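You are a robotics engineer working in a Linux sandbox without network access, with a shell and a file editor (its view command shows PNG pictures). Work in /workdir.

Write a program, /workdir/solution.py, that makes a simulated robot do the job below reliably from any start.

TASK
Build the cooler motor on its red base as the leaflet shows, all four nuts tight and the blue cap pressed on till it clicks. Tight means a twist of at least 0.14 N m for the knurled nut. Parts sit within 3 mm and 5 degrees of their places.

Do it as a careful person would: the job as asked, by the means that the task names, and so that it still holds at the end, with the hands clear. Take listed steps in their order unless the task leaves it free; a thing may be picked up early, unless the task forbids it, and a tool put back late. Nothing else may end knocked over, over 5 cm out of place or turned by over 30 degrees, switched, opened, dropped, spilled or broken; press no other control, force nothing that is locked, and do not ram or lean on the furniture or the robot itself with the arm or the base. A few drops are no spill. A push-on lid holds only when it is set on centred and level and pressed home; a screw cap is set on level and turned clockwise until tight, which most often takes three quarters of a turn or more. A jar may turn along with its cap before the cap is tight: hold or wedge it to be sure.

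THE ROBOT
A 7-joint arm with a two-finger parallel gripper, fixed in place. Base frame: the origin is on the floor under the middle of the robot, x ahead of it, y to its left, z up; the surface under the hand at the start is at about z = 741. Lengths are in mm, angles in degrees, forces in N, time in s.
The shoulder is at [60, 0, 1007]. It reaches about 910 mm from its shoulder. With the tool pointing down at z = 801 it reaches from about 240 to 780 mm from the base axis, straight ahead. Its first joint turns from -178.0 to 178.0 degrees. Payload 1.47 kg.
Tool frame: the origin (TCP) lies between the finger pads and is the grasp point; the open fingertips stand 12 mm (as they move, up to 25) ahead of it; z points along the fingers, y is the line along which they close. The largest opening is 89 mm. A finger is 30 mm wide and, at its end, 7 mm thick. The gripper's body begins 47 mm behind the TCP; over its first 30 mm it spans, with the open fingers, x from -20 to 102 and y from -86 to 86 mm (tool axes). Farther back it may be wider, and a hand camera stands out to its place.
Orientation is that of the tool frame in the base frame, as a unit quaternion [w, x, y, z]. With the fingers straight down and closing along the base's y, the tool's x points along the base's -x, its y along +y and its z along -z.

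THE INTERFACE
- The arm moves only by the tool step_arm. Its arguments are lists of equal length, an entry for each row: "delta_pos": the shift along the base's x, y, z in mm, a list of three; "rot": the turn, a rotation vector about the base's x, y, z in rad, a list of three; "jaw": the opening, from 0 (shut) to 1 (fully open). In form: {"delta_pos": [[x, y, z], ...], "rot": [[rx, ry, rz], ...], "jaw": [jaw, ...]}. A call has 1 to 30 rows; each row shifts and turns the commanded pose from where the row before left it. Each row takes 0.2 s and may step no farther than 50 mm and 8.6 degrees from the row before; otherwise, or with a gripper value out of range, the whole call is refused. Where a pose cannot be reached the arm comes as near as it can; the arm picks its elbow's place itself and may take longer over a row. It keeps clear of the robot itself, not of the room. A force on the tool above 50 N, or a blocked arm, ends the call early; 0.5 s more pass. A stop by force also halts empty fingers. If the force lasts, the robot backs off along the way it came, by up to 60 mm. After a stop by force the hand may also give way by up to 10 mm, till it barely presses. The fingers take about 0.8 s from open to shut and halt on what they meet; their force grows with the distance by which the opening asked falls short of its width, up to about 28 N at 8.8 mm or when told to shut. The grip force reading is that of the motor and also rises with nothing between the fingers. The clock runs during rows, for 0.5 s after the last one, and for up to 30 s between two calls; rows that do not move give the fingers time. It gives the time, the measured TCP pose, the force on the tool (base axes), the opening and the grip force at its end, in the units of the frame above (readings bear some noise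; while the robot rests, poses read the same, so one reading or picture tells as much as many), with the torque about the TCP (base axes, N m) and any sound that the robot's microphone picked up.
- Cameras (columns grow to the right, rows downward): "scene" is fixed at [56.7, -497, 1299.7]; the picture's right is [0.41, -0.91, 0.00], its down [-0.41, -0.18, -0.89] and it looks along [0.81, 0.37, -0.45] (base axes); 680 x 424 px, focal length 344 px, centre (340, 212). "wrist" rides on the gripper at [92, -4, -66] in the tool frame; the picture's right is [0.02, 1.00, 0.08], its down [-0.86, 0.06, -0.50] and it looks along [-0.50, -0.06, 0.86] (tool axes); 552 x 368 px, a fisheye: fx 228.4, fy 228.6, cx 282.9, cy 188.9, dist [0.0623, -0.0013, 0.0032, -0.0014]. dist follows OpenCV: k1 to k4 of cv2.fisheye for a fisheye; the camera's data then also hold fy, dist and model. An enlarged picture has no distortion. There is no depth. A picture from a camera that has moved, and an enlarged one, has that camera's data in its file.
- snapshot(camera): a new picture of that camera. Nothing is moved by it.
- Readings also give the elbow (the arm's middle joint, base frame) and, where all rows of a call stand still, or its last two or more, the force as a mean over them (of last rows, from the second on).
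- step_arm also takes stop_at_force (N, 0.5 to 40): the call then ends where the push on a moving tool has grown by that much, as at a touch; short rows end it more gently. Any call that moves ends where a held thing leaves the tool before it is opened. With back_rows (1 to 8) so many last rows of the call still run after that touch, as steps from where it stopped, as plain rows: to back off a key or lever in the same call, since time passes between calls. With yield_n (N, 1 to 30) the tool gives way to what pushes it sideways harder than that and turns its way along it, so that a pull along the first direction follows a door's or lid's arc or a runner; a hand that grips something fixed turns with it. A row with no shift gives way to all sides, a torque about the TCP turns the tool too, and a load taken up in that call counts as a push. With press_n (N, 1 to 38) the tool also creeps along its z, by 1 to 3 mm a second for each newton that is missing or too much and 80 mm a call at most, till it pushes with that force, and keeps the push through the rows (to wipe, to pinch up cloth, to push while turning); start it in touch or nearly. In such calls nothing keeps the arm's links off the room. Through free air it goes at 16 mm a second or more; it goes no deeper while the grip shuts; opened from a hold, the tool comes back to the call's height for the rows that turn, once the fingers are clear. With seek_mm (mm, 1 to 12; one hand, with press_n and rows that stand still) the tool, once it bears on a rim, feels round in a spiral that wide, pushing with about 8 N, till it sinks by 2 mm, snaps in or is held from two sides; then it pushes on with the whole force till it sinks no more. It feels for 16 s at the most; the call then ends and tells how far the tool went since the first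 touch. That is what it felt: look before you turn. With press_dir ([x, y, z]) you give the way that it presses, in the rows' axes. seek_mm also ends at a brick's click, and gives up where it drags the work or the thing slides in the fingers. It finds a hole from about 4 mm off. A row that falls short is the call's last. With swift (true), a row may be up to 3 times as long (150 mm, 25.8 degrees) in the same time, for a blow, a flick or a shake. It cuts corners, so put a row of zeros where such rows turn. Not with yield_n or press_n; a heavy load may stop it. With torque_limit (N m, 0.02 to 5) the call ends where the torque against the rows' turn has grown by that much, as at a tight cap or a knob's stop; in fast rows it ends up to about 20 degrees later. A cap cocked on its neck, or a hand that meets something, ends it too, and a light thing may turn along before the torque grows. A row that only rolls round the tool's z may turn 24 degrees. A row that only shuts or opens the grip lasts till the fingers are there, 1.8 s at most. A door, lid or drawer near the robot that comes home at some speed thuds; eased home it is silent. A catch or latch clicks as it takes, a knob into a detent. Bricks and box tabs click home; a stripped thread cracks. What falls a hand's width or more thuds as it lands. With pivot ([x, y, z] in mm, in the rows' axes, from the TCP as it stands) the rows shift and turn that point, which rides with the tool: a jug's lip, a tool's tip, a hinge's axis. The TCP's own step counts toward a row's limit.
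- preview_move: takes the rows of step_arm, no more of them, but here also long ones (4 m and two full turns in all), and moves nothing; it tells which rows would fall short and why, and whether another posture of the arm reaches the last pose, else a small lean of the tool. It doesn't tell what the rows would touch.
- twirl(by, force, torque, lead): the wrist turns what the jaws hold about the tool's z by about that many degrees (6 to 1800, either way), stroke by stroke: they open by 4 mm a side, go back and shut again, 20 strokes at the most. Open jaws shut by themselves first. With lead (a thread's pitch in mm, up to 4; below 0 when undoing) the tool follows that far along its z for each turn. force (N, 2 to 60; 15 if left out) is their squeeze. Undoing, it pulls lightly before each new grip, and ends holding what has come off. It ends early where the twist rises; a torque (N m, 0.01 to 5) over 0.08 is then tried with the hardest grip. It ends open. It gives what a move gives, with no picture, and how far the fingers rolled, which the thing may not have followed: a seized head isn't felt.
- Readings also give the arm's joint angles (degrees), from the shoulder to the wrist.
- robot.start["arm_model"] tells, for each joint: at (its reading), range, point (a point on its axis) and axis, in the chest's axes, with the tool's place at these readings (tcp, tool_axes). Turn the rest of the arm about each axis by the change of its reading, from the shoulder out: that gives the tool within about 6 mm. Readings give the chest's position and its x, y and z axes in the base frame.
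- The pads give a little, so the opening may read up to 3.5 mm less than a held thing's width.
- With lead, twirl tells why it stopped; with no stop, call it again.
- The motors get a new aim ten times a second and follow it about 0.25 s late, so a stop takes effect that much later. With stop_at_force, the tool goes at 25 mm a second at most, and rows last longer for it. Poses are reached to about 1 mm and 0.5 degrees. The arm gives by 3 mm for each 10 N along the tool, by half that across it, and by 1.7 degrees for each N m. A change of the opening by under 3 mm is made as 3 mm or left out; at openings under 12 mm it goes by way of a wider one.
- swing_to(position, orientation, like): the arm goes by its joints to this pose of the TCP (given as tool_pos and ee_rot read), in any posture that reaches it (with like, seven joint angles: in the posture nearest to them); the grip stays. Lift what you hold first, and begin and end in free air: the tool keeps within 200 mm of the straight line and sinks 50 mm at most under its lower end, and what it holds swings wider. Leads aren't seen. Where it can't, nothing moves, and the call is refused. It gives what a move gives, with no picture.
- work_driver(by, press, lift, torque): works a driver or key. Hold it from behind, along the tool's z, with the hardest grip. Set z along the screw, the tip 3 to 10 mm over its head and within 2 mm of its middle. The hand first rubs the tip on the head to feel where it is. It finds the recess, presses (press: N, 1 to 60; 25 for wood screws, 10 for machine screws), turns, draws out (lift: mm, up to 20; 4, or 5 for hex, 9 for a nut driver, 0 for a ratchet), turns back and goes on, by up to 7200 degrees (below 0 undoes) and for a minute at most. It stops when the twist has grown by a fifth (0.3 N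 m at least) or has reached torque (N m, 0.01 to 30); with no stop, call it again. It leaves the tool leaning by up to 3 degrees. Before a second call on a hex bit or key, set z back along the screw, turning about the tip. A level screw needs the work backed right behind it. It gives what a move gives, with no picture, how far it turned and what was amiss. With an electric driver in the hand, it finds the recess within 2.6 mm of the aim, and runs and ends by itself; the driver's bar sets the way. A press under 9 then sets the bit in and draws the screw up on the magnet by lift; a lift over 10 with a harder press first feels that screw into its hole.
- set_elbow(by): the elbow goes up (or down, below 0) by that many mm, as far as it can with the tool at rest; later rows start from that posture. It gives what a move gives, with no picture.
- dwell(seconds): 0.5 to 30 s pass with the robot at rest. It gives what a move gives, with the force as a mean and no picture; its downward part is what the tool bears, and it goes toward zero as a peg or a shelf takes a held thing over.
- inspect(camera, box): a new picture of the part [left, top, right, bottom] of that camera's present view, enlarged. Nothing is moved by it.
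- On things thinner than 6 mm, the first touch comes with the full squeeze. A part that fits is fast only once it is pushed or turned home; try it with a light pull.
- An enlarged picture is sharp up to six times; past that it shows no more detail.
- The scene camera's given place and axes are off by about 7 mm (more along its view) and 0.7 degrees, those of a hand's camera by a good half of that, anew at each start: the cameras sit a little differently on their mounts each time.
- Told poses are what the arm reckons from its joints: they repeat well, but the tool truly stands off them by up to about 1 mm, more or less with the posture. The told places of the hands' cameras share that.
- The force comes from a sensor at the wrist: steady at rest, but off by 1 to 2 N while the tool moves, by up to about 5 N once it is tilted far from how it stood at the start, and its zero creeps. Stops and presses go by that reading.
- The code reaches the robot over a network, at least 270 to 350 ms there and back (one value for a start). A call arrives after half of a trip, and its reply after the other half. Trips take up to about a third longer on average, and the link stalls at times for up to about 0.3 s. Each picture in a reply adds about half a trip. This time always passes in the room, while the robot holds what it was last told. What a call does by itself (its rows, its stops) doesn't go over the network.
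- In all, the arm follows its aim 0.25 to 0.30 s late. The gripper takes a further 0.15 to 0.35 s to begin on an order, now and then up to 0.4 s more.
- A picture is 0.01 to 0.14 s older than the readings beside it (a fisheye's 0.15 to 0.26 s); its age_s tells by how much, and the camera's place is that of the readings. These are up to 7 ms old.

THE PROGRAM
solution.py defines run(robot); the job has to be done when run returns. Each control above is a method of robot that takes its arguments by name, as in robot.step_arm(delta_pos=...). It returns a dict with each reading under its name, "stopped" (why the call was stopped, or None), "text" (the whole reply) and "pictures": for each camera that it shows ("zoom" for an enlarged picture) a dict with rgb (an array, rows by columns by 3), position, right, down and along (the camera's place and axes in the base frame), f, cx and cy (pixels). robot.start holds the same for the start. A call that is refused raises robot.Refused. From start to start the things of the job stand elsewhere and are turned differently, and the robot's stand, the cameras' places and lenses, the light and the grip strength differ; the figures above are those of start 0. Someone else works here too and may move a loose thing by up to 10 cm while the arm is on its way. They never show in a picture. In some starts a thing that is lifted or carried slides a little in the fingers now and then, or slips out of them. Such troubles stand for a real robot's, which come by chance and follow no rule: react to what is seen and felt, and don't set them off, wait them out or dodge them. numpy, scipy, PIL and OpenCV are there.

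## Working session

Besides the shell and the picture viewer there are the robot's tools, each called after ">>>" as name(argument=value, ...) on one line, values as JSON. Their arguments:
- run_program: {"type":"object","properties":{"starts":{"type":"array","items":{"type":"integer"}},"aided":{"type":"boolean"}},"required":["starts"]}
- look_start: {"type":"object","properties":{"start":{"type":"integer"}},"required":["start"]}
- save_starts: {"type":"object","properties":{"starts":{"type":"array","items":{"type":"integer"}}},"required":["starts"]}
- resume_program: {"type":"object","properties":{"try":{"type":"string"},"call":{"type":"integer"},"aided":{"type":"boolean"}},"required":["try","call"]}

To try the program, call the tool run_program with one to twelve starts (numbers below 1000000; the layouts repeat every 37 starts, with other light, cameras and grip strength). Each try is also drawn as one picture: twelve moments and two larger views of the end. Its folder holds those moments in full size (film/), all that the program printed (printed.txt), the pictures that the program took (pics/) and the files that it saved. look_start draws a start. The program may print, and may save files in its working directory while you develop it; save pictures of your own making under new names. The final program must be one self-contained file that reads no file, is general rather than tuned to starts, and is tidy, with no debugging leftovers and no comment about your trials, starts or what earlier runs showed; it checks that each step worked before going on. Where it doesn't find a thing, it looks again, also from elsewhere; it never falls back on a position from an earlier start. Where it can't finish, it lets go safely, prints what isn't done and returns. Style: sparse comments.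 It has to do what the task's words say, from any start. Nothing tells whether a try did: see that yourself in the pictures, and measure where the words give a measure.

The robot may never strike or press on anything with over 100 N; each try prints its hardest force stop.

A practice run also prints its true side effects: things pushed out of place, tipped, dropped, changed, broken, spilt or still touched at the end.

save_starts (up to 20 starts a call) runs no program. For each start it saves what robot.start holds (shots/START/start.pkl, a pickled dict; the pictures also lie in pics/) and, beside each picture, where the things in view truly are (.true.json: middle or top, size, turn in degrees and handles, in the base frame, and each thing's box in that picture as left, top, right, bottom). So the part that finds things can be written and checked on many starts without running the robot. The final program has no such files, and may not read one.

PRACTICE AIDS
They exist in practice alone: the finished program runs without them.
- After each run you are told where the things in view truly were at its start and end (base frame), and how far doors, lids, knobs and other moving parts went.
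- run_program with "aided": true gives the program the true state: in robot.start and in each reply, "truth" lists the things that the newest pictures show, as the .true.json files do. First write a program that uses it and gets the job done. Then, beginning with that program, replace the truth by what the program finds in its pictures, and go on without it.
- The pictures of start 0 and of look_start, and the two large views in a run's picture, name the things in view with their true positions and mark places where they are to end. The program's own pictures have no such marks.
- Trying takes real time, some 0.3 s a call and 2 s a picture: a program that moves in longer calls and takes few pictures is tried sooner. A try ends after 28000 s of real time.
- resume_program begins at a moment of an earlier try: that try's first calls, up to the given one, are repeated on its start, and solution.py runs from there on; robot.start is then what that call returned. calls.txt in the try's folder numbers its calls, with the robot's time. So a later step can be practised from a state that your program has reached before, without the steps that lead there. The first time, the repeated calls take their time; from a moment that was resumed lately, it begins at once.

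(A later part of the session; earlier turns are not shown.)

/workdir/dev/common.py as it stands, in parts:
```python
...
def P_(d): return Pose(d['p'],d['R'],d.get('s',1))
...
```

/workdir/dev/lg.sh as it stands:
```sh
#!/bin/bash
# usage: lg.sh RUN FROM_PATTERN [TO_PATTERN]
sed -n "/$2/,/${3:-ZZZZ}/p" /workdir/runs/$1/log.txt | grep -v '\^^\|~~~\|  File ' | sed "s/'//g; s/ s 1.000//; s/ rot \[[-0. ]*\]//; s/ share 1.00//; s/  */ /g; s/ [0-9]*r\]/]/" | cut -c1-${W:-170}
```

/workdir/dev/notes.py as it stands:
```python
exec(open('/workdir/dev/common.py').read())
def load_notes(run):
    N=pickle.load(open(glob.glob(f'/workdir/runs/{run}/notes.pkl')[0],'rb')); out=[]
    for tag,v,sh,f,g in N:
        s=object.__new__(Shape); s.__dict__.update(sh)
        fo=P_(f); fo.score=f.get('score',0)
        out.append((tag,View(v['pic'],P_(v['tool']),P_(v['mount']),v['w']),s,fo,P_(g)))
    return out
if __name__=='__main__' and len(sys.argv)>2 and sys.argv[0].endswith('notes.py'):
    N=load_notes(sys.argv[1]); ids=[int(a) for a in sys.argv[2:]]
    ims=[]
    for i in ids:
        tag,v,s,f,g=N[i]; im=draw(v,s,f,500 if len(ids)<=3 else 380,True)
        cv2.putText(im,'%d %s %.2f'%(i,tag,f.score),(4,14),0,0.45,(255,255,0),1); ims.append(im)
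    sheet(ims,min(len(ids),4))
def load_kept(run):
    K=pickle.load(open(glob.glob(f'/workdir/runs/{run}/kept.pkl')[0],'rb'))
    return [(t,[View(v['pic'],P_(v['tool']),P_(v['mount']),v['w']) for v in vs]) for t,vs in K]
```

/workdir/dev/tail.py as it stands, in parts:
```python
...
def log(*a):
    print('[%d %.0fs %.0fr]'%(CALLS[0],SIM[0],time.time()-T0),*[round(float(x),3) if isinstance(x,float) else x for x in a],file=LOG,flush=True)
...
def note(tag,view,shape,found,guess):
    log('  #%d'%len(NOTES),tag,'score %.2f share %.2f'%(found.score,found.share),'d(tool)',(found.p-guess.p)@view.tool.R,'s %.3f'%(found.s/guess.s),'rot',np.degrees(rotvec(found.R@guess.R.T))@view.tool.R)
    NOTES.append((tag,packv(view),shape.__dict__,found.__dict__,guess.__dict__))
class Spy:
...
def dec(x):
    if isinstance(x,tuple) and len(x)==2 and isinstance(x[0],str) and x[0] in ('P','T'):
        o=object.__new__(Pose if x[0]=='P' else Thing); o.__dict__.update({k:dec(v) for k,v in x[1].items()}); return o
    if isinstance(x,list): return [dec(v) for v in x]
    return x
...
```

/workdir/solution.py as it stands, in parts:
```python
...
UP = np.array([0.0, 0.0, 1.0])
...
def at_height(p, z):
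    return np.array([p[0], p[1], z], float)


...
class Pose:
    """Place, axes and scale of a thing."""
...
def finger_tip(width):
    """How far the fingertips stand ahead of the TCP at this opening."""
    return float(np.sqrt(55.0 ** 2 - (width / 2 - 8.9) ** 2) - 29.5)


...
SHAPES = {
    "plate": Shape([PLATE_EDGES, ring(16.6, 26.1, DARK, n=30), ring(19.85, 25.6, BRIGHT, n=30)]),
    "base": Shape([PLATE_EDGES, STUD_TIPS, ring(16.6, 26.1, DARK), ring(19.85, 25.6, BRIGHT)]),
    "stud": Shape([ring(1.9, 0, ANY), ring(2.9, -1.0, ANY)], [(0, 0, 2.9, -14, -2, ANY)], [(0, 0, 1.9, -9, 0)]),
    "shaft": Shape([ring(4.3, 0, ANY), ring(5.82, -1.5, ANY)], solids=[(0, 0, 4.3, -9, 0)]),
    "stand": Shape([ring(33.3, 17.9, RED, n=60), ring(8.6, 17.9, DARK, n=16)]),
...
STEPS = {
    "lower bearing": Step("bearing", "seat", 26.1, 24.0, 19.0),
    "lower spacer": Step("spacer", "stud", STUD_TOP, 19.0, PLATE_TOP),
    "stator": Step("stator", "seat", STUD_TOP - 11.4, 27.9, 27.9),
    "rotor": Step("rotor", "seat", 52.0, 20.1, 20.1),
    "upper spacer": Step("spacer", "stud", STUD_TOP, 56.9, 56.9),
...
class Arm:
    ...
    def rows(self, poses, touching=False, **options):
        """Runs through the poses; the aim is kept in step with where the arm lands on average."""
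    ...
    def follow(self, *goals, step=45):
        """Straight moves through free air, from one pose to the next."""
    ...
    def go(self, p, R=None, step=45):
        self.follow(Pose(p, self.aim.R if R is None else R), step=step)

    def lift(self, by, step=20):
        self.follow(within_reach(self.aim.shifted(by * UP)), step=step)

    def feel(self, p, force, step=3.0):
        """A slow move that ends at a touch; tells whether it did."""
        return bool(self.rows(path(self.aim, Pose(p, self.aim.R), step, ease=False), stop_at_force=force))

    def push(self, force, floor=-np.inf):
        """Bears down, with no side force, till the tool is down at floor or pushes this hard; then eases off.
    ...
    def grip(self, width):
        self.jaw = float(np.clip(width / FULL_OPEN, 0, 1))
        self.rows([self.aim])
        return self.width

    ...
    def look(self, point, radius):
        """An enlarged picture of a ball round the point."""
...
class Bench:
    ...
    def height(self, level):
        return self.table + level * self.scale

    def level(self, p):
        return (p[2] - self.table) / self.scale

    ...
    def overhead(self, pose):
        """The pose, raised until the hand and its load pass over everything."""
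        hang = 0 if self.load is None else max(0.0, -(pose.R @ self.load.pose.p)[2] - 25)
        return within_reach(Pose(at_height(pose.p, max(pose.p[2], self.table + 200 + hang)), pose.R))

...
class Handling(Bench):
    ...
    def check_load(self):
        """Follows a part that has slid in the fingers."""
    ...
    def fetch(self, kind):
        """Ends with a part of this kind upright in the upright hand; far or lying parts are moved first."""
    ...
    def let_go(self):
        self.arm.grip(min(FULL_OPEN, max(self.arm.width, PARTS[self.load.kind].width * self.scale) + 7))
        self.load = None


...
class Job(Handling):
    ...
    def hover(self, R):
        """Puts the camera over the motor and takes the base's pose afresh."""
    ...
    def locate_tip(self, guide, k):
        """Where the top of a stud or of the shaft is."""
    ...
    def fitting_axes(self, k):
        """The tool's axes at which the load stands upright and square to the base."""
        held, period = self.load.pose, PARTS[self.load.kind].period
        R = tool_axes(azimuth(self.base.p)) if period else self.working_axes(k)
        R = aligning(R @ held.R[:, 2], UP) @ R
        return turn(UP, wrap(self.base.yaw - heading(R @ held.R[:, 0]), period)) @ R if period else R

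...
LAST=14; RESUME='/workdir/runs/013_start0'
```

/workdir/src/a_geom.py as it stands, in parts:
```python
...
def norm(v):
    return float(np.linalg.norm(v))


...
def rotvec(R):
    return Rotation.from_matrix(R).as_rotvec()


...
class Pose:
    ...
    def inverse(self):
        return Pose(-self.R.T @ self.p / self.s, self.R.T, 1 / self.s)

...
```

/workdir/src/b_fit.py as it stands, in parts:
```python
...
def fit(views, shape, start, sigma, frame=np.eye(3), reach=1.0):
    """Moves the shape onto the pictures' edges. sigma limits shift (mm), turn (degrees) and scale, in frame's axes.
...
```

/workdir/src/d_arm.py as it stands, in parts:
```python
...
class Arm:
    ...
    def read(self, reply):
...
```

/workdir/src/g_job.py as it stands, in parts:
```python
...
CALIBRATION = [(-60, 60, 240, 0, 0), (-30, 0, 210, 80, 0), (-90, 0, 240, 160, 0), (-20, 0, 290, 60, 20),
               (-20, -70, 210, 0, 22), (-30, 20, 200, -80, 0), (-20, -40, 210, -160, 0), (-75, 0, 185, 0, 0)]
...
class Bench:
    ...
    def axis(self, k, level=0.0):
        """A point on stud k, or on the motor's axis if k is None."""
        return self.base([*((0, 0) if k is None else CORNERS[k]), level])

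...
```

View /workdir/pics/a.png

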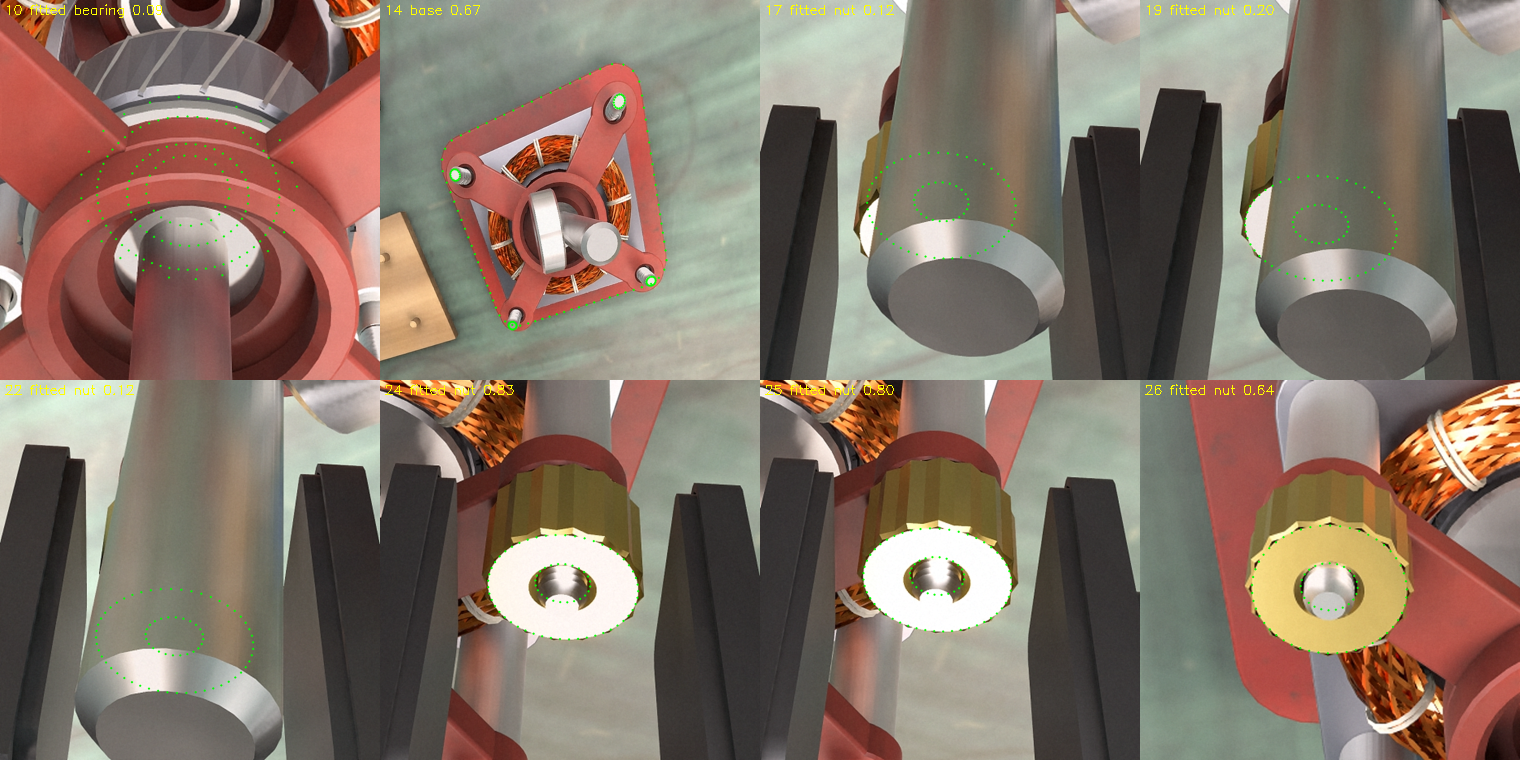

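View /workdir/runs/014_start0/film/10_742s.png

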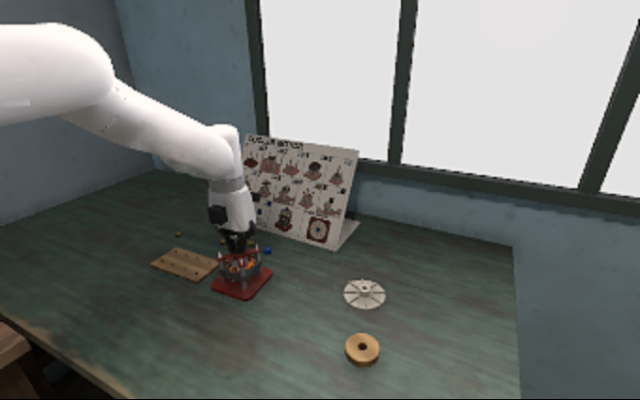

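```bash
cd /workdir && cat > dev/mk.sh <<'EOF'
#!/bin/bash
# usage: mk.sh LAST [RESUME_RUN] [EXTRA_FILE]
cd /workdir; (cat src/*.py dev/tail.py $3; echo "LAST=$1; RESUME='/workdir/runs/$2'") > solution.py; python3 -m py_compile solution.py
EOF
cat > dev/x1.py <<'EOF'
def fit_part(self,name,k):
    step=STEPS[name]; arm=self.arm
    self.fetch(step.kind)
    self.hover(self.fitting_axes(k))
    entry=self.locate_tip(step.guide,k); self.check_load()
    R,held=self.fitting_axes(k),self.load.pose
    place=lambda l: at_height(entry,self.height(l))-R@held.p
    def pic(tag):
        v=arm.look(entry,26); g=v.tool@held; note(tag,v,SHAPES['bearing'],g,g)
    arm.follow(self.overhead(Pose(place(152),R)),Pose(place(175),R)); pic('175')
    arm.go(place(151)); pic('151')
    for l in (147.5,146,144.5,143):
        arm.rows([Pose(place(l),R)]*3); log('at',l,self.level((arm.tool@held).p),(arm.tool.p-place(l)),arm.force-arm.zero,arm.reply['torque']); pic(str(l))
    arm.push(12); pic('12N')
    self.let_go(); pic('open')
    arm.lift(20); pic('lifted')
    w=14.5*self.scale; arm.grip(w)
    arm.go(at_height(entry,self.height(160)+finger_tip(w)))
    arm.feel(at_height(entry,self.height(145)+finger_tip(w)),5); log('tips',self.level(arm.tool.p-finger_tip(w)*UP))
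    arm.push(39,self.height(135)+finger_tip(w)); log('tips',self.level(arm.tool.p-finger_tip(w)*UP)); pic('39N')
    arm.lift(30); pic('end')
Job.fit_part=fit_part
EOF
dev/mk.sh 13 013_start0 dev/x1.py
```

```text
(no output)
```

>>> resume_program(try="013_start0", call=317, aided=true)

```text
start 0: the program ran to its end; ended at 745 s after 67 calls; force stops 0; side effects: the hand isn't clear of wm rotor; picture: runs/015_start0/film.png
truly, at the start (base frame, mm): motor base middle [597.0, -34.0, 793.0], turned -88.0 degrees; sealed bearing middle [785.0, 108.0, 746.0], turned -67.0 degrees; sealed bearing middle [722.0, 193.0, 746.0], turned -78.0 degrees; stud spacer middle [576.0, 204.0, 764.0], turned -118.0 degrees; stud spacer middle [550.0, 153.0, 764.0], turned 134.0 degrees; stud spacer middle [573.0, 112.0, 764.0], turned -122.0 degrees; stud spacer middle [546.0, 93.0, 764.0], turned 80.0 degrees; stud spacer middle [600.0, 196.0, 764.0], turned 86.0 degrees; stud spacer middle [623.0, 168.0, 764.0], turned 132.0 degrees; stud spacer middle [601.0, 108.0, 764.0], turned 9.0 degrees; stud spacer middle [599.0, 78.0, 764.0], turned 132.0 degrees; rewound stator middle [531.0, -167.0, 762.0], turned -93.0 degrees; motor rotor middle [522.0, -324.0, 806.0], turned -114.0 degrees; bearing bracket middle [673.0, -199.0, 748.0], turned -123.0 degrees; shaft sleeve middle [751.0, 147.0, 750.0], turned -81.0 degrees; cooling fan middle [672.0, -339.0, 751.0], turned -68.0 degrees
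truly, at the end (base frame, mm): motor base middle [592.0, -36.0, 793.0], turned -90.0 degrees; sealed bearing middle [592.0, -35.0, 872.0], turned -105.0 degrees; stud spacer middle [559.0, -68.0, 812.0], turned -95.0 degrees; stud spacer middle [560.0, -68.0, 767.0], turned 67.0 degrees; stud spacer middle [560.0, -4.0, 767.0], turned -160.0 degrees; stud spacer middle [559.0, -3.0, 812.0], turned 49.0 degrees; stud spacer middle [624.0, -68.0, 767.0], turned 108.0 degrees; stud spacer middle [624.0, -4.0, 812.0], turned 17.0 degrees; stud spacer middle [624.0, -67.0, 812.0], turned 46.0 degrees; rewound stator middle [592.0, -35.0, 789.0], turned 0.0 degrees; motor rotor middle [592.0, -35.0, 826.0], turned -79.0 degrees; bearing bracket middle [592.0, -36.0, 832.0], turned -90.0 degrees; shaft sleeve middle [751.0, 147.0, 750.0], turned -81.0 degrees; cooling fan middle [672.0, -339.0, 751.0], turned -68.0 degrees; knurled nut middle [691.0, 287.0, 747.0], turned -74.0 degrees; knurled nut middle [715.0, 127.0, 747.0], turned -103.0 degrees
```

```bash
cd /workdir && W=150 dev/lg.sh 015_start0 "shaft score" | grep -v "score 0.00" | head -70; python3 dev/notes.py 015_start0 10 11 13 15 16 17 19 20
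```

```text
[30 700s] #8 shaft score 0.89 d(tool) [-0.12 -0.14 0.01] s 0.991
[31 700s] #9 hand bearing score 0.84 share 0.97 d(tool) [ 0.04 -0.02 -0.03] rot [ 0.08 -0.02 -0. ]
[36 708s] at 147.5 147.803 [-0.54 0.37 0.31] [ 0.2 -0.4 0.2] [0.07, -0.07, 0.01]
[38 710s] at 146 145.824 [-0.54 0.17 -0.18] [ 0. -0.1 -0.1] [0.04, -0.11, 0.01]
[40 712s] at 144.5 145.625 [-0.34 0.07 1.14] [ 0.2 -0.4 2. ] [0.06, -0.12, 0.02]
[42 714s] at 143 145.626 [-0.24 0.07 2.65] [-0.4 -0.4 4.2] [0.06, -0.07, 0.01]
[44 716s] push [ 0.8 -0.3 7.3] [-0.5 -0.1 -1.5] [-1.26 0.04 -5.15]
[45 717s] push [ 0.1 -0.1 10.3] [-0.3 -0.1 -2.6] [-2.19 0.01 -7.34]
[46 718s] push [-0.6 -0.3 12.1] [-0.1 -0.2 -2.6] [-2.74 0.11 -8.54]
[55 730s] tips 152.204
[56 731s] push [0.9 0.1 5.5] [-1.3 0. 0.1] [-1.42 -0.36 -4.1 ]
[57 732s] push [ 1.4 0.4 10.1] [-1.8 -0.2 -0.1] [-2.53 -0.01 -7.9 ]
[58 733s] push [ 1. 0.1 15.2] [-2.1 -0.2 0. ] [ -3.6 0.23 -12. ]
[59 735s] push [ 1.7 -0.1 17. ] [-2.9 0. -2.6] [ -4.38 0.18 -13.4 ]
[60 736s] push [ 1.8 0.3 18.7] [-2.7 0. -5. ] [ -4.73 0.2 -15. ]
[61 737s] push [ 1.5 -0.3 18.8] [-2.9 0.2 -9.4] [ -4.74 0.14 -14.6 ]
[62 738s] push [ 1.5 -0.1 18.5] [ -2.5 0.1 -13.5] [ -4.69 0.15 -14.5 ]
[63 740s] push [ 1.4 0. 18.4] [ -2. 0.2 -17.6] [ -4.74 0.02 -14.4 ]
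[64 742s] tips 134.688
[67 744s] 19:17:14 cpu 3.54
```

View /workdir/pics/a.png

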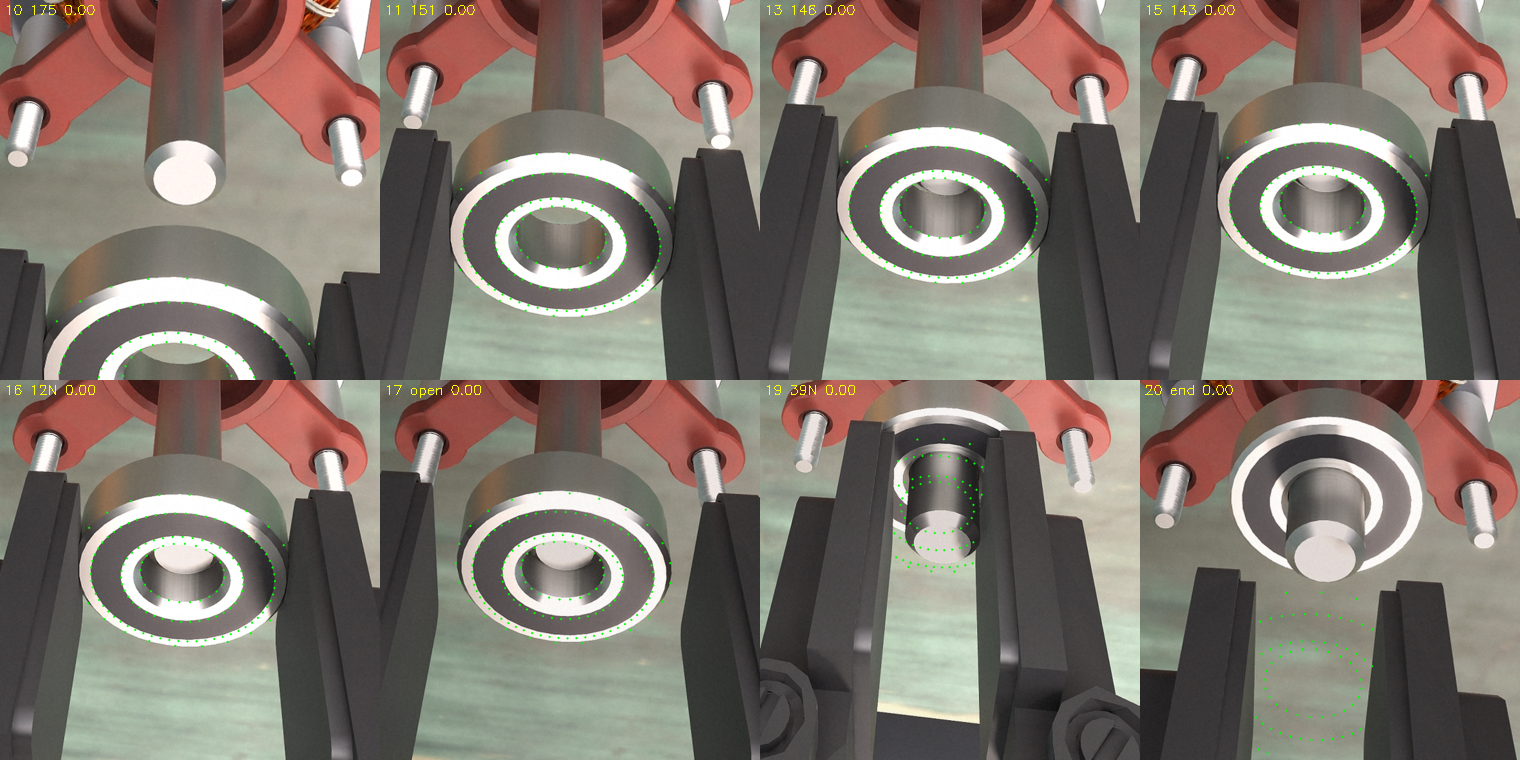

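```bash
cd /workdir && grep "=====\|stroke\|final\|pressed\|PUSHED\|down" runs/014_start0/log.txt | cut -c1-40; head -1 runs/015_start0/log.txt; python3 - <<'EOF'
import pickle
d=pickle.load(open('shots/0/start.pkl','rb')); print([k for k in d]); print(d['text'][:600])
EOF
```

```text
[2 645s 728r] ===== upper bearing None
[16 675s 758r] set down [596.75 348.57 7
[33 706s 795r] down False 142.3 145.592 
[48 725s 999r] PUSHED 94.326 [-2.92  0.1
[68 753s 1419r] pressed -5.5
[71 757s 1440r] ===== nut 3
[86 786s 1492r] down True 94.3 95.69 [ 0
[92 799s 1581r] stroke 94.477 None [ 0.0
[97 812s 1654r] stroke 93.643 None [ 0.3
[102 823s 1714r] stroke 92.81 None [ 0.0
[107 834s 1779r] stroke 91.977 None [-0.
[112 846s 1873r] stroke 91.143 None [-0.
[117 857s 1969r] stroke 90.31 None [ 0.2
[122 868s 2054r] stroke 89.477 stopped i
[128 883s 2200r] final None [-0.08  0.22
[134 900s 2305r] final None [ 0.02  0.22
[1 0s 1r] 19:11:36
['stopped', 'text', 'time', 'tool_pos', 'ee_rot', 'wrist_force', 'torque', 'grip_width', 'grasp_force', 'joint angles', 'elbow', 'chest position', 'chest axes', 'pictures', 'arm_model']
time: 0.0
tool_pos: [391.4, 19.4, 1057.4]
ee_rot: [0.0, 0.001, 1.0, 0.001]
wrist_force: [0.0, 0.0, 0.0]
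torque: [0.0, 0.0, 0.0]
grip_width: 88.7
grasp_force: 0.0
joint angles: [72.2, -49.1, -45.4, 126.6, -32.6, 92.0, -142.7]
elbow: [35.0, -198.9, 1226.9]
chest position: [0.1, 0.1, 1007.1]
chest axes: [[1.0, -0.0003, 0.0], [0.0003, 1.0, 0.0], [0.0, 0.0, 1.0]]
```

```bash
cd /workdir && grep -c SLID runs/01[23]*/log.txt | tr '\n' ' '; W=105 dev/lg.sh 013_start6 "= lower bearing" | grep -v "push\|pick \|\* {" | cut -d']' -f2- | head -75; python3 - <<'EOF'
import json,glob
for s in range(27):
    T={}
    for f in glob.glob(f'shots/{s}/pics/*.true.json'):
        for t in json.load(open(f))['things']:
            if t.get('tilt',0)>3: T[t['name']]=t['tilt']
    if T: print(s,T)
EOF
```

```text
runs/012_start0/log.txt:0 runs/012_start2/log.txt:0 runs/012_start3/log.txt:0 runs/012_start4/log.txt:0 runs/013_start0/log.txt:0 runs/013_start1/log.txt:0 runs/013_start3/log.txt:0 runs/013_start6/log.txt:0  ===== lower bearing None
 #0 spot bearing score 0.77 d(tool) [-0.45 -0.05 -0. ]
 #1 spot bearing score 0.82 d(tool) [-0.93 0.69 -0. ] rot [ 0. 0. -0.05]
 grip 30.0 28.0 [ 0.2 -0.4 0.3] [-0.84 -0. 28.91]
 #2 hand bearing score 0.86 share 0.97 d(tool) [-0.06 -0.22 0.25] rot [ 0.13 0.14 -0. ]
 #3 base score 0.72 d(tool) [ 0.31 0.05 -0. ] rot [0. 0. 0.04]
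 #4 hand bearing score 0.84 share 0.97 d(tool) [-0.02 0. 0.02] rot [ 0.05 -0.02 -0. ]
 down False 22.8 27.197 [ 0.71 -0.51] [-3.3 -0.9 6. ]
 SEEK 24.47 [ -9.89 -10.31] [ 0.7 -1.8 4.4] None
 touch [ 1.02 -0.35 6.5 ] [ 0.4 -0.9 0.2]
 pressed 6.905
 #5 fitted bearing score 0.17 d(tool) [-0.18 -0.12 -0.26]
 ===== lower spacer 2
 #6 spot spacer score 0.71 d(tool) [-0.1 0.1 -0. ]
 #7 spot spacer score 0.75 d(tool) [-0.55 0.27 -0. ]
 grip 12.0 28.8 [ 0.5 -0.7 0.5] [-0.91 -0.04 39.98]
 #8 hand spacer score 0.72 share 0.75 d(tool) [-0.34 -0.15 0.06] rot [ 0.01 -0.55 -0. ]
 #9 base score 0.70 share 0.96 d(tool) [-0.19 1.02 -0.01] rot [-0.01 0.01 1.51]
 #10 stud score 0.00 share 0.00 d(tool) [0. 0. 0.]
 #11 hand spacer score 0.68 share 0.75 d(tool) [-0.04 -0.02 0.01] rot [ 0.01 -0.03 -0. ]
 down True 17.8 87.782 [-0.01 -0.62] [ 0.5 -1.3 0.5]
 SEEK 16.675 [-0.51 -1.02] [ 0.3 -0.6 0. ] None
 #12 fitted spacer score 0.61 d(tool) [-0.11 0.38 -0.27]
 ===== lower spacer 3
 #13 spot spacer score 0.68 d(tool) [ 0.82 -0. -0. ]
 #14 spot spacer score 0.64 d(tool) [-0.52 0.33 0. ] rot [0. 0. 0.01]
 grip 11.5 28.3 [ 0.2 -0.3 0. ] [-0.46 0.01 39.76]
 #15 hand spacer score 0.74 share 0.70 d(tool) [ 0.08 -0.28 -0.24] rot [-0.07 -0.75 -0. ]
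 #16 base score 0.71 share 0.96 d(tool) [ 0.25 -0.08 -0. ] rot [ 0. -0. 0.02]
 #17 stud score 0.79 d(tool) [-0.06 0.92 -0. ] s 1.002
 #18 hand spacer score 0.69 share 0.70 d(tool) [ 0.04 0.02 -0.16] rot [-0.04 -0.31 -0. ]
 down True 17.8 102.198 [ 0.37 -0.22] [ 0.1 -0.6 -0.2]
 SEEK 22.337 [-0.63 0.38] [ 0.6 -0.2 -0.1] None
 down False 17.8 17.106 [-0.38 -0.08] [ 0.5 -0.5 0.1]
 #19 fitted spacer score 0.15 d(tool) [ 0.15 0.1 -5.74]
 ===== lower spacer 1
 #20 spot spacer score 0.68 d(tool) [-0.6 0.95 0. ]
 #21 spot spacer score 0.66 d(tool) [-0.81 -0.45 0. ]
 grip 12.0 28.6 [-0.4 -0.7 0. ] [-0.52 -0.05 39.8 ]
 #22 hand spacer score 0.60 share 0.74 d(tool) [-0. -0.11 0.17] rot [-0.01 -0.26 0. ]
 #23 base score 0.70 share 0.95 d(tool) [-0.28 0.14 0. ] rot [-0. -0. -0.01]
 #24 stud score 0.78 d(tool) [-0. -0.04 0. ] s 0.999
 #25 hand spacer score 0.68 share 0.75 d(tool) [-0.12 -0.09 -0. ] rot [ 0.05 -0.26 -0. ]
 down False 17.8 17.569 [-0.55 0.36] [ 1.8 -2.4 1. ]
 #26 fitted spacer score 0.51 d(tool) [ 0.3 -0.6 -0.24]
 ===== lower spacer 0
 #27 spot spacer score 0.66 d(tool) [ 0.85 -0.3 -0. ]
 #28 spot spacer score 0.67 d(tool) [0.05 0.22 0. ] rot [ 0. -0. 0.01]
 grip 12.4 28.0 [ 0.5 -0.5 0. ] [ 0.46 -0.02 39.55]
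 #29 hand spacer score 0.69 share 0.81 d(tool) [-0.3 -0.21 0.26] rot [ 0.12 -0.81 0. ]
 #30 base score 0.70 share 0.95 d(tool) [ 0.12 -0.16 -0. ] rot [-0. 0. -0.01]
 #31 stud score 0.70 d(tool) [0.44 0.46 0. ] s 0.997
 #32 hand spacer score 0.66 share 0.81 d(tool) [ 0.06 -0.02 -0.1 ] rot [ 0.01 -0.13 0. ]
 down True 17.8 102.201 [-0.11 0.02] [ 0.3 -0.8 0.1]
 SEEK 21.736 [-0.91 -0.08] [ 1. -0.3 0.3] None
 down False 17.8 18.618 [ 0. -0.26] [ 0.3 -0.5 0.6]
 #33 fitted spacer score 0.57 d(tool) [-0.26 0.57 0.85]
 ===== stator None
 #34 spot stator score 0.65 d(tool) [ 0.24 0.04 -0. ] rot [0. 0. 0.09]
 #35 spot stator score 0.59 d(tool) [ 0.03 0.71 -0. ] rot [-0. -0. -0.01]
 grip 80.0 27.4 [ 0.5 -0.9 -0.2] [ 0.16 0.04 25.59]
 #36 hand stator score 0.62 share 0.90 d(tool) [-0.55 -0.34 0.08] rot [-0. -0.48 -0.12]
 #37 base score 0.72 d(tool) [0.09 0.39 0. ] rot [ 0. -0. 0.07]
 #38 hand stator score 0.58 share 0.90 d(tool) [-0.03 0.38 -0.1 ] rot [ 0.01 -0.14 -0.16]
 down False 86.4 85.769 [-0.09 0.35] [ 0.1 -0.5 -5.9]
 down False 66.4 66.457 [-0.29 0.15] [ 0.4 -1.1 -5.9]
 down True 26.7 33.265 [-0.89 -0.55] [-0.1 -0.9 -5.1]
 SEEK 31.056 [-1.59 -0.45] [ 2.6 -2.3 -0.3] None
 down True 26.7 30.753 [0.11 0.29] [ 4.2 -2.4 -3.7]
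 SEEK 30.149 [-2.69 1.89] [ 4.3 -2.5 -1.2] None
 down True 26.7 30.149 [-2.69 1.89] [ 4.4 -2.2 -1.6]
 Traceback (most recent call last):
 job.fit_part(name,k)
 centre = self.insert(step, k)
 raise Trouble(f"the {step.kind} does not go down")
1 {'motor rotor': 100}
6 {'motor rotor': 100}
```

```bash
cd /workdir && python3 dev/notes.py 013_start6 1 3 5 9 && grep "down\|touch\|pressed" runs/01[23]_start[0-4]/log.txt | grep " 2[0-9]\.[0-9]* 2[2-9]\.\|touch \|pressed" | grep -v " 26\.\(7\|0\) " | cut -c1-130
```

```text
runs/012_start2/log.txt:[60 134s 188r] down False 22.6 23.948 [-0.41 -0.03] [-1.2  0.8  2.4]
runs/012_start2/log.txt:[65 143s 195r] touch [ 0.19 -0.32  4.88] [-0.3  0.7  0.5]
runs/012_start2/log.txt:[66 145s 200r] pressed [ 0.59 -0.02 -1.32] [-19.6   1.4  37.5] ['chest position: [-1.0, 0.1, 1007.0]', 'ch
runs/012_start4/log.txt:[60 130s 178r] down False 22.6 24.175 [-0.13  0.11] [-0.7  0.   2.4]
runs/012_start4/log.txt:[65 139s 184r] touch [-0.16  0.43  5.02] [-0.8  0.   0.6]
runs/012_start4/log.txt:[66 141s 187r] pressed [3.24 0.43 0.22] [-22.6  -1.2  37.2] ['chest position: [-1.2, -0.2, 1006.9]', 'ches
runs/013_start0/log.txt:[67 144s 191r] down False 22.8 23.973 [ 0.4 -0.3] [-1.6  0.4  2.9]
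runs/013_start0/log.txt:[72 152s 198r] touch [0.59 0.07 4.85] [-0.4  0.4  0.7]
runs/013_start0/log.txt:[87 174s 231r] pressed -1.047
runs/013_start1/log.txt:[67 145s 229r] down False 22.8 24.562 [ 0.47 -0.4 ] [-1.  -1.5  2.1]
runs/013_start1/log.txt:[72 154s 235r] touch [-0.08  0.38  4.86] [-0.2 -0.1  0.4]
runs/013_start1/log.txt:[86 174s 260r] pressed -0.535
runs/013_start3/log.txt:[70 145s 190r] down False 22.8 24.497 [0.23 0.18] [-0.8  0.   2.3]
runs/013_start3/log.txt:[75 154s 196r] touch [0.21 0.01 4.73] [-0.3 -0.1  0.8]
runs/013_start3/log.txt:[90 175s 227r] pressed -0.672
```

View /workdir/pics/a.png

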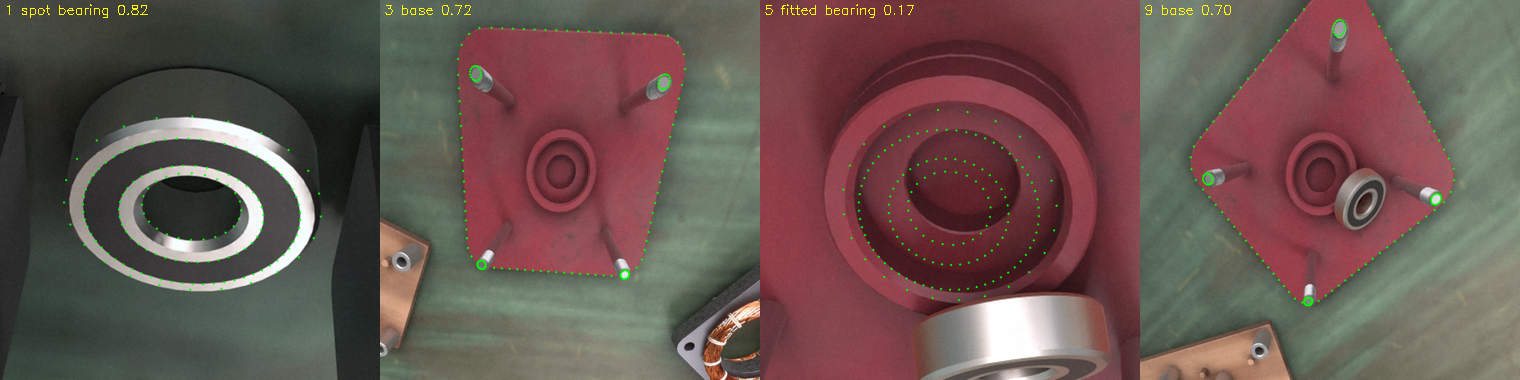

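```bash
cd /workdir && grep -m1 " down " runs/013_start6/log.txt; cat > dev/x2.py <<'EOF'
def run(robot):
    job=Job(Spy(robot)); arm=job.arm
    st=pickle.load(open(RESUME+'/states.pkl','rb')); st=st[min(st)]
    arm.mount,arm.told_mount=dec(st.pop('mounts')); job.__dict__.update({k:dec(v) for k,v in st.items()})
    held=Pose([-0.84,0,28.91],np.diag([1.,-1,-1]),job.scale)
    def pic(tag,r):
        v=arm.look(job.axis(None,32),r); g=v.tool@held; note(tag,v,SHAPES['bearing'],g,g)
    log(arm.tool.p,arm.force,arm.reply['torque'],job.base.p,arm.reply['joint angles'],arm.reply['elbow'])
    for t in robot.snapshot(camera='wrist')['truth']:
        if 'base' in str(t) or 'bearing' in str(t): log(str(t)[:200])
    pic('a',28); pic('b',70); robot.inspect(camera='scene',box=[130,90,430,390])
    arm.lift(12); log(arm.tool.p,arm.force,arm.reply['torque']); pic('c',28)
    pickle.dump(NOTES,open('notes.pkl','wb'))
EOF
dev/mk.sh 1 013_start6 dev/x2.py
```

```text
[70 148s 222r] down False 22.8 27.197 [ 0.71 -0.51] [-3.3 -0.9  6. ]
```

>>> resume_program(try="013_start6", call=70, aided=true)

```text
start 6: the program ran to its end; ended at 155 s after 8 calls; force stops 0; side effects: the hand isn't clear of wm bearing0; picture: runs/016_start6/film.png
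truly, at the start (base frame, mm): motor base middle [616.0, -76.0, 783.0], turned -94.0 degrees; sealed bearing middle [754.0, 53.0, 736.0], turned -98.0 degrees; sealed bearing middle [773.0, 166.0, 736.0], turned -110.0 degrees; stud spacer middle [593.0, 161.0, 754.0], turned -115.0 degrees; stud spacer middle [549.0, 131.0, 754.0], turned 38.0 degrees; stud spacer middle [556.0, 100.0, 754.0], turned 18.0 degrees; stud spacer middle [508.0, 58.0, 754.0], turned 127.0 degrees; stud spacer middle [632.0, 148.0, 754.0], turned 66.0 degrees; stud spacer middle [604.0, 102.0, 754.0], turned 137.0 degrees; stud spacer middle [570.0, 76.0, 754.0], turned 145.0 degrees; stud spacer middle [571.0, 25.0, 754.0], turned 61.0 degrees; rewound stator middle [510.0, -215.0, 752.0], turned -133.0 degrees; motor rotor middle [602.0, -412.0, 748.0], turned -139.0 degrees; bearing bracket middle [819.0, -315.0, 738.0], turned -102.0 degrees; shaft sleeve middle [826.0, 229.0, 740.0], turned -110.0 degrees; cooling fan middle [640.0, -249.0, 742.0], turned -69.0 degrees
truly, at the end (base frame, mm): motor base middle [616.0, -76.0, 783.0], turned -94.0 degrees; sealed bearing middle [616.0, -76.0, 758.0], turned -107.0 degrees; stud spacer middle [593.0, 161.0, 754.0], turned -115.0 degrees; stud spacer middle [549.0, 131.0, 754.0], turned 38.0 degrees; stud spacer middle [556.0, 100.0, 754.0], turned 18.0 degrees; stud spacer middle [508.0, 58.0, 754.0], turned 127.0 degrees; stud spacer middle [632.0, 148.0, 754.0], turned 66.0 degrees; stud spacer middle [604.0, 102.0, 754.0], turned 137.0 degrees; stud spacer middle [570.0, 76.0, 754.0], turned 145.0 degrees; stud spacer middle [571.0, 25.0, 754.0], turned 61.0 degrees; rewound stator middle [510.0, -215.0, 752.0], turned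 -133.0 degrees; motor rotor middle [602.0, -412.0, 748.0], turned -139.0 degrees; bearing bracket middle [819.0, -315.0, 738.0], turned -102.0 degrees; cooling fan middle [640.0, -249.0, 742.0], turned -69.0 degrees; knurled nut middle [749.0, -5.0, 737.0], turned -124.0 degrees; knurled nut middle [678.0, 71.0, 737.0], turned -95.0 degrees
```

```bash
cd /workdir && cut -c1-260 runs/016_start6/log.txt; python3 dev/notes.py 016_start6 0 1 2; ls runs/016_start6/pics | tail -8
```

```text
[1 0s 88r] [619.7 -75.3 788.4] [-3.3 -0.9  6. ] [0.11, -0.3, 0.1] [617.91 -74.76 732.34] [-7.0, 30.8, -0.8, 106.4, 0.8, 41.9, -3.7] [252.8, -24.1, 1232.0]
[1 0s 89r] {'name': 'motor base', 'centre': [616.0, -76.0, 783.0], 'size': [119.0, 119.0, 103.0], 'yaw': -94.0, 'tilt': 0, 'foot_top_z': [731.0, 834.0]}
[1 0s 89r] {'name': 'sealed bearing', 'centre': [619.0, -76.0, 763.0], 'size': [31.0, 31.0, 10.0], 'yaw': -107.0, 'tilt': 1, 'foot_top_z': [758.0, 768.0]}
[1 0s 89r] {'name': 'sealed bearing', 'centre': [773.0, 166.0, 736.0], 'size': [31.0, 31.0, 10.0], 'yaw': -110.0, 'tilt': 0, 'foot_top_z': [731.0, 741.0]}
[1 0s 89r] {'name': 'bearing bracket', 'centre': [819.0, -315.0, 738.0], 'size': [80.0, 80.0, 13.0], 'yaw': -102.0, 'tilt': 0, 'foot_top_z': [731.0, 744.0]}
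[2 0s 91r]   #0 a score 0.00 share 0.00 d(tool) [0. 0. 0.] s 1.000 rot [0. 0. 0.]
[3 0s 92r]   #1 b score 0.00 share 0.00 d(tool) [0. 0. 0.] s 1.000 rot [0. 0. 0.]
[5 154s 97r] [619.8 -75.5 799.9] [ 0.3 -0.5 -0.3] [0.07, 0.04, -0.01]
[6 154s 98r]   #2 c score 0.00 share 0.00 d(tool) [0. 0. 0.] s 1.000 rot [0. 0. 0.]
090_zoom.json
090_zoom.png
091_zoom.json
091_zoom.png
093_zoom.json
093_zoom.png
096_zoom.json
096_zoom.png
```

```bash
cd /workdir && cat > dev/t1.py <<'EOF'
exec(open('/workdir/dev/notes.py').read())
for s in (0,1,3,6):
    K=dict(load_kept(f'013_start{s}')[:2]); views=K['calibration']
    st=pickle.load(open(f'runs/013_start{s}/states.pkl','rb')); st=st[min(st)]
    mount,told=[P_(m[1]) for m in st['mounts']]; base=P_(st['base'][1])
    T=[t for t in json.load(open(f'shots/{s}/pics/000_scene.true.json'))['things']]
    d=told.inverse()@mount
    print(s,'base',base.p,base.s,[ (t['centre'],t['foot_top_z']) for t in T if t['name']=='motor base'],'mount',mount.p-told.p,np.degrees(rotvec(d.R)))
    for v,c in zip(views,CALIBRATION):
        v.mount=mount
        f=fit([v],SHAPES['base'],base,[3,3,3,1,1,2,0],reach=1.5)
        print('   ',c,'%.2f'%f.score,f([0,0,50])-base([0,0,50]),np.degrees(rotvec(f.R@base.R.T)))
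    E=[]
    for th in st['things']:
        p=th[1]['pose'][1]['p']; t=min(T,key=lambda t:norm(np.array(t['centre'][:2])-p[:2]))
        if norm(np.array(t['centre'][:2])-p[:2])<6: E.append(p[:2]-t['centre'][:2])
    print('   things',np.mean(E,0),np.std(E,0))
EOF
python3 dev/t1.py
```

```text
0 base [597.64 -33.62 741.62] 1.010501060389745 [([597.0, -34.0, 793.0], [741.0, 846.0])] mount [1.29 2.58 4.86] [ 0.03 -0.3   0.41]
    (-60, 60, 240, 0, 0) 0.82 [ 0.13  0.03 -0.01] [ 0.06 -0.    0.02]
    (-30, 0, 210, 80, 0) 0.82 [ 0.01 -0.04 -0.02] [ 0.01 -0.07  0.02]
    (-90, 0, 240, 160, 0) 0.85 [ 0.24 -0.02 -0.18] [ 0.05 -0.    0.02]
    (-20, 0, 290, 60, 20) 0.82 [-0.04 -0.    0.43] [0.01 0.02 0.02]
    (-20, -70, 210, 0, 22) 0.75 [0.21 0.06 0.7 ] [-0.11 -0.15 -0.04]
    (-30, 20, 200, -80, 0) 0.82 [-0.19 -0.02 -0.04] [-0.02 -0.12 -0.02]
    (-20, -40, 210, -160, 0) 0.84 [ 0.07  0.01 -0.23] [-0.03  0.07 -0.01]
    (-75, 0, 185, 0, 0) 0.81 [-0.16  0.01 -0.4 ] [-0.05 -0.13  0.02]
   things [-0.02  0.73] [0.37 0.42]
1 base [605.65  -9.38 742.87] 1.0118975965141452 [([606.0, -10.0, 795.0], [743.0, 848.0])] mount [ 4.39  3.12 -3.28] [ 0.05 -0.06  0.57]
    (-60, 60, 240, 0, 0) 0.81 [-0.03  0.02 -0.27] [ 0.2  -0.15  0.05]
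    (-30, 0, 210, 80, 0) 0.82 [-0.05 -0.46 -0.44] [ 0.21 -0.03  0.04]
    (-90, 0, 240, 160, 0) 0.81 [ 0.06  0.   -0.06] [ 0.12  0.04 -0.03]
    (-20, 0, 290, 60, 20) 0.82 [ 0.   -0.07 -0.2 ] [ 0.08 -0.04  0.02]
    (-20, -70, 210, 0, 22) 0.73 [ 0.16 -0.12  0.57] [-0.04  0.22  0.  ]
    (-30, 20, 200, -80, 0) 0.72 [-0.03  0.1   0.03] [-0.04  0.06  0.02]
    (-20, -40, 210, -160, 0) 0.71 [-0.2  -0.1   0.18] [ 0.08 -0.05 -0.01]
    (-75, 0, 185, 0, 0) 0.78 [-0.04 -0.19 -0.23] [ 0.17 -0.18  0.03]
   things [-0.47  0.77] [0.27 0.31]
3 base [595.27  -3.58 740.2 ] 0.9702799730029479 [([595.0, -3.0, 790.0], [740.0, 841.0])] mount [-0.17 -0.98 -1.53] [ 0.23  0.03 -0.4 ]
    (-60, 60, 240, 0, 0) 0.84 [ 0.   -0.01 -0.44] [-0.   -0.08  0.07]
    (-30, 0, 210, 80, 0) 0.87 [-0.02 -0.2  -0.18] [-0.05 -0.1  -0.  ]
    (-90, 0, 240, 160, 0) 0.87 [-0.16  0.05  0.07] [-0.   -0.11  0.02]
    (-20, 0, 290, 60, 20) 0.86 [ 0.06 -0.01  0.13] [-0.05  0.01 -0.03]
    (-20, -70, 210, 0, 22) 0.78 [0.03 0.03 0.55] [-0.12 -0.08 -0.05]
    (-30, 20, 200, -80, 0) 0.77 [-0.15 -0.07  0.09] [-0.04 -0.17 -0.04]
    (-20, -40, 210, -160, 0) 0.85 [ 0.01 -0.05  0.19] [-0.03 -0.14 -0.02]
    (-75, 0, 185, 0, 0) 0.83 [ 0.04 -0.03 -0.31] [-0.05 -0.14  0.01]
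   things [ 0.08 -0.29] [0.41 0.28]
6 base [617.91 -74.76 732.34] 0.9942201229280037 [([616.0, -76.0, 783.0], [731.0, 834.0])] mount [0.55 4.31 2.9 ] [ 0.09  0.18 -0.23]
    (-60, 60, 240, 0, 0) 0.77 [-0.1   0.17 -0.33] [ 0.18 -0.28  0.05]
    (-30, 0, 210, 80, 0) 0.79 [-0.21  0.07  0.16] [ 0.21 -0.37  0.05]
    (-90, 0, 240, 160, 0) 0.84 [ 0.61 -0.26 -0.76] [ 0.16 -0.08  0.03]
    (-20, 0, 290, 60, 20) 0.78 [-0.19 -0.06  0.1 ] [ 0.2  -0.37  0.01]
    (-20, -70, 210, 0, 22) 0.71 [ 0.11 -0.42  0.78] [ 0.03 -0.08 -0.02]
    (-30, 20, 200, -80, 0) 0.73 [-0.36 -0.14  0.06] [ 0.05 -0.35 -0.01]
    (-20, -40, 210, -160, 0) 0.82 [ 0.29  0.19 -0.15] [ 0.2  -0.09  0.08]
    (-75, 0, 185, 0, 0) 0.73 [ 0.16 -0.12 -0.05] [ 0.15 -0.18  0.  ]
   things [1.18 2.01] [0.9  0.53]
```

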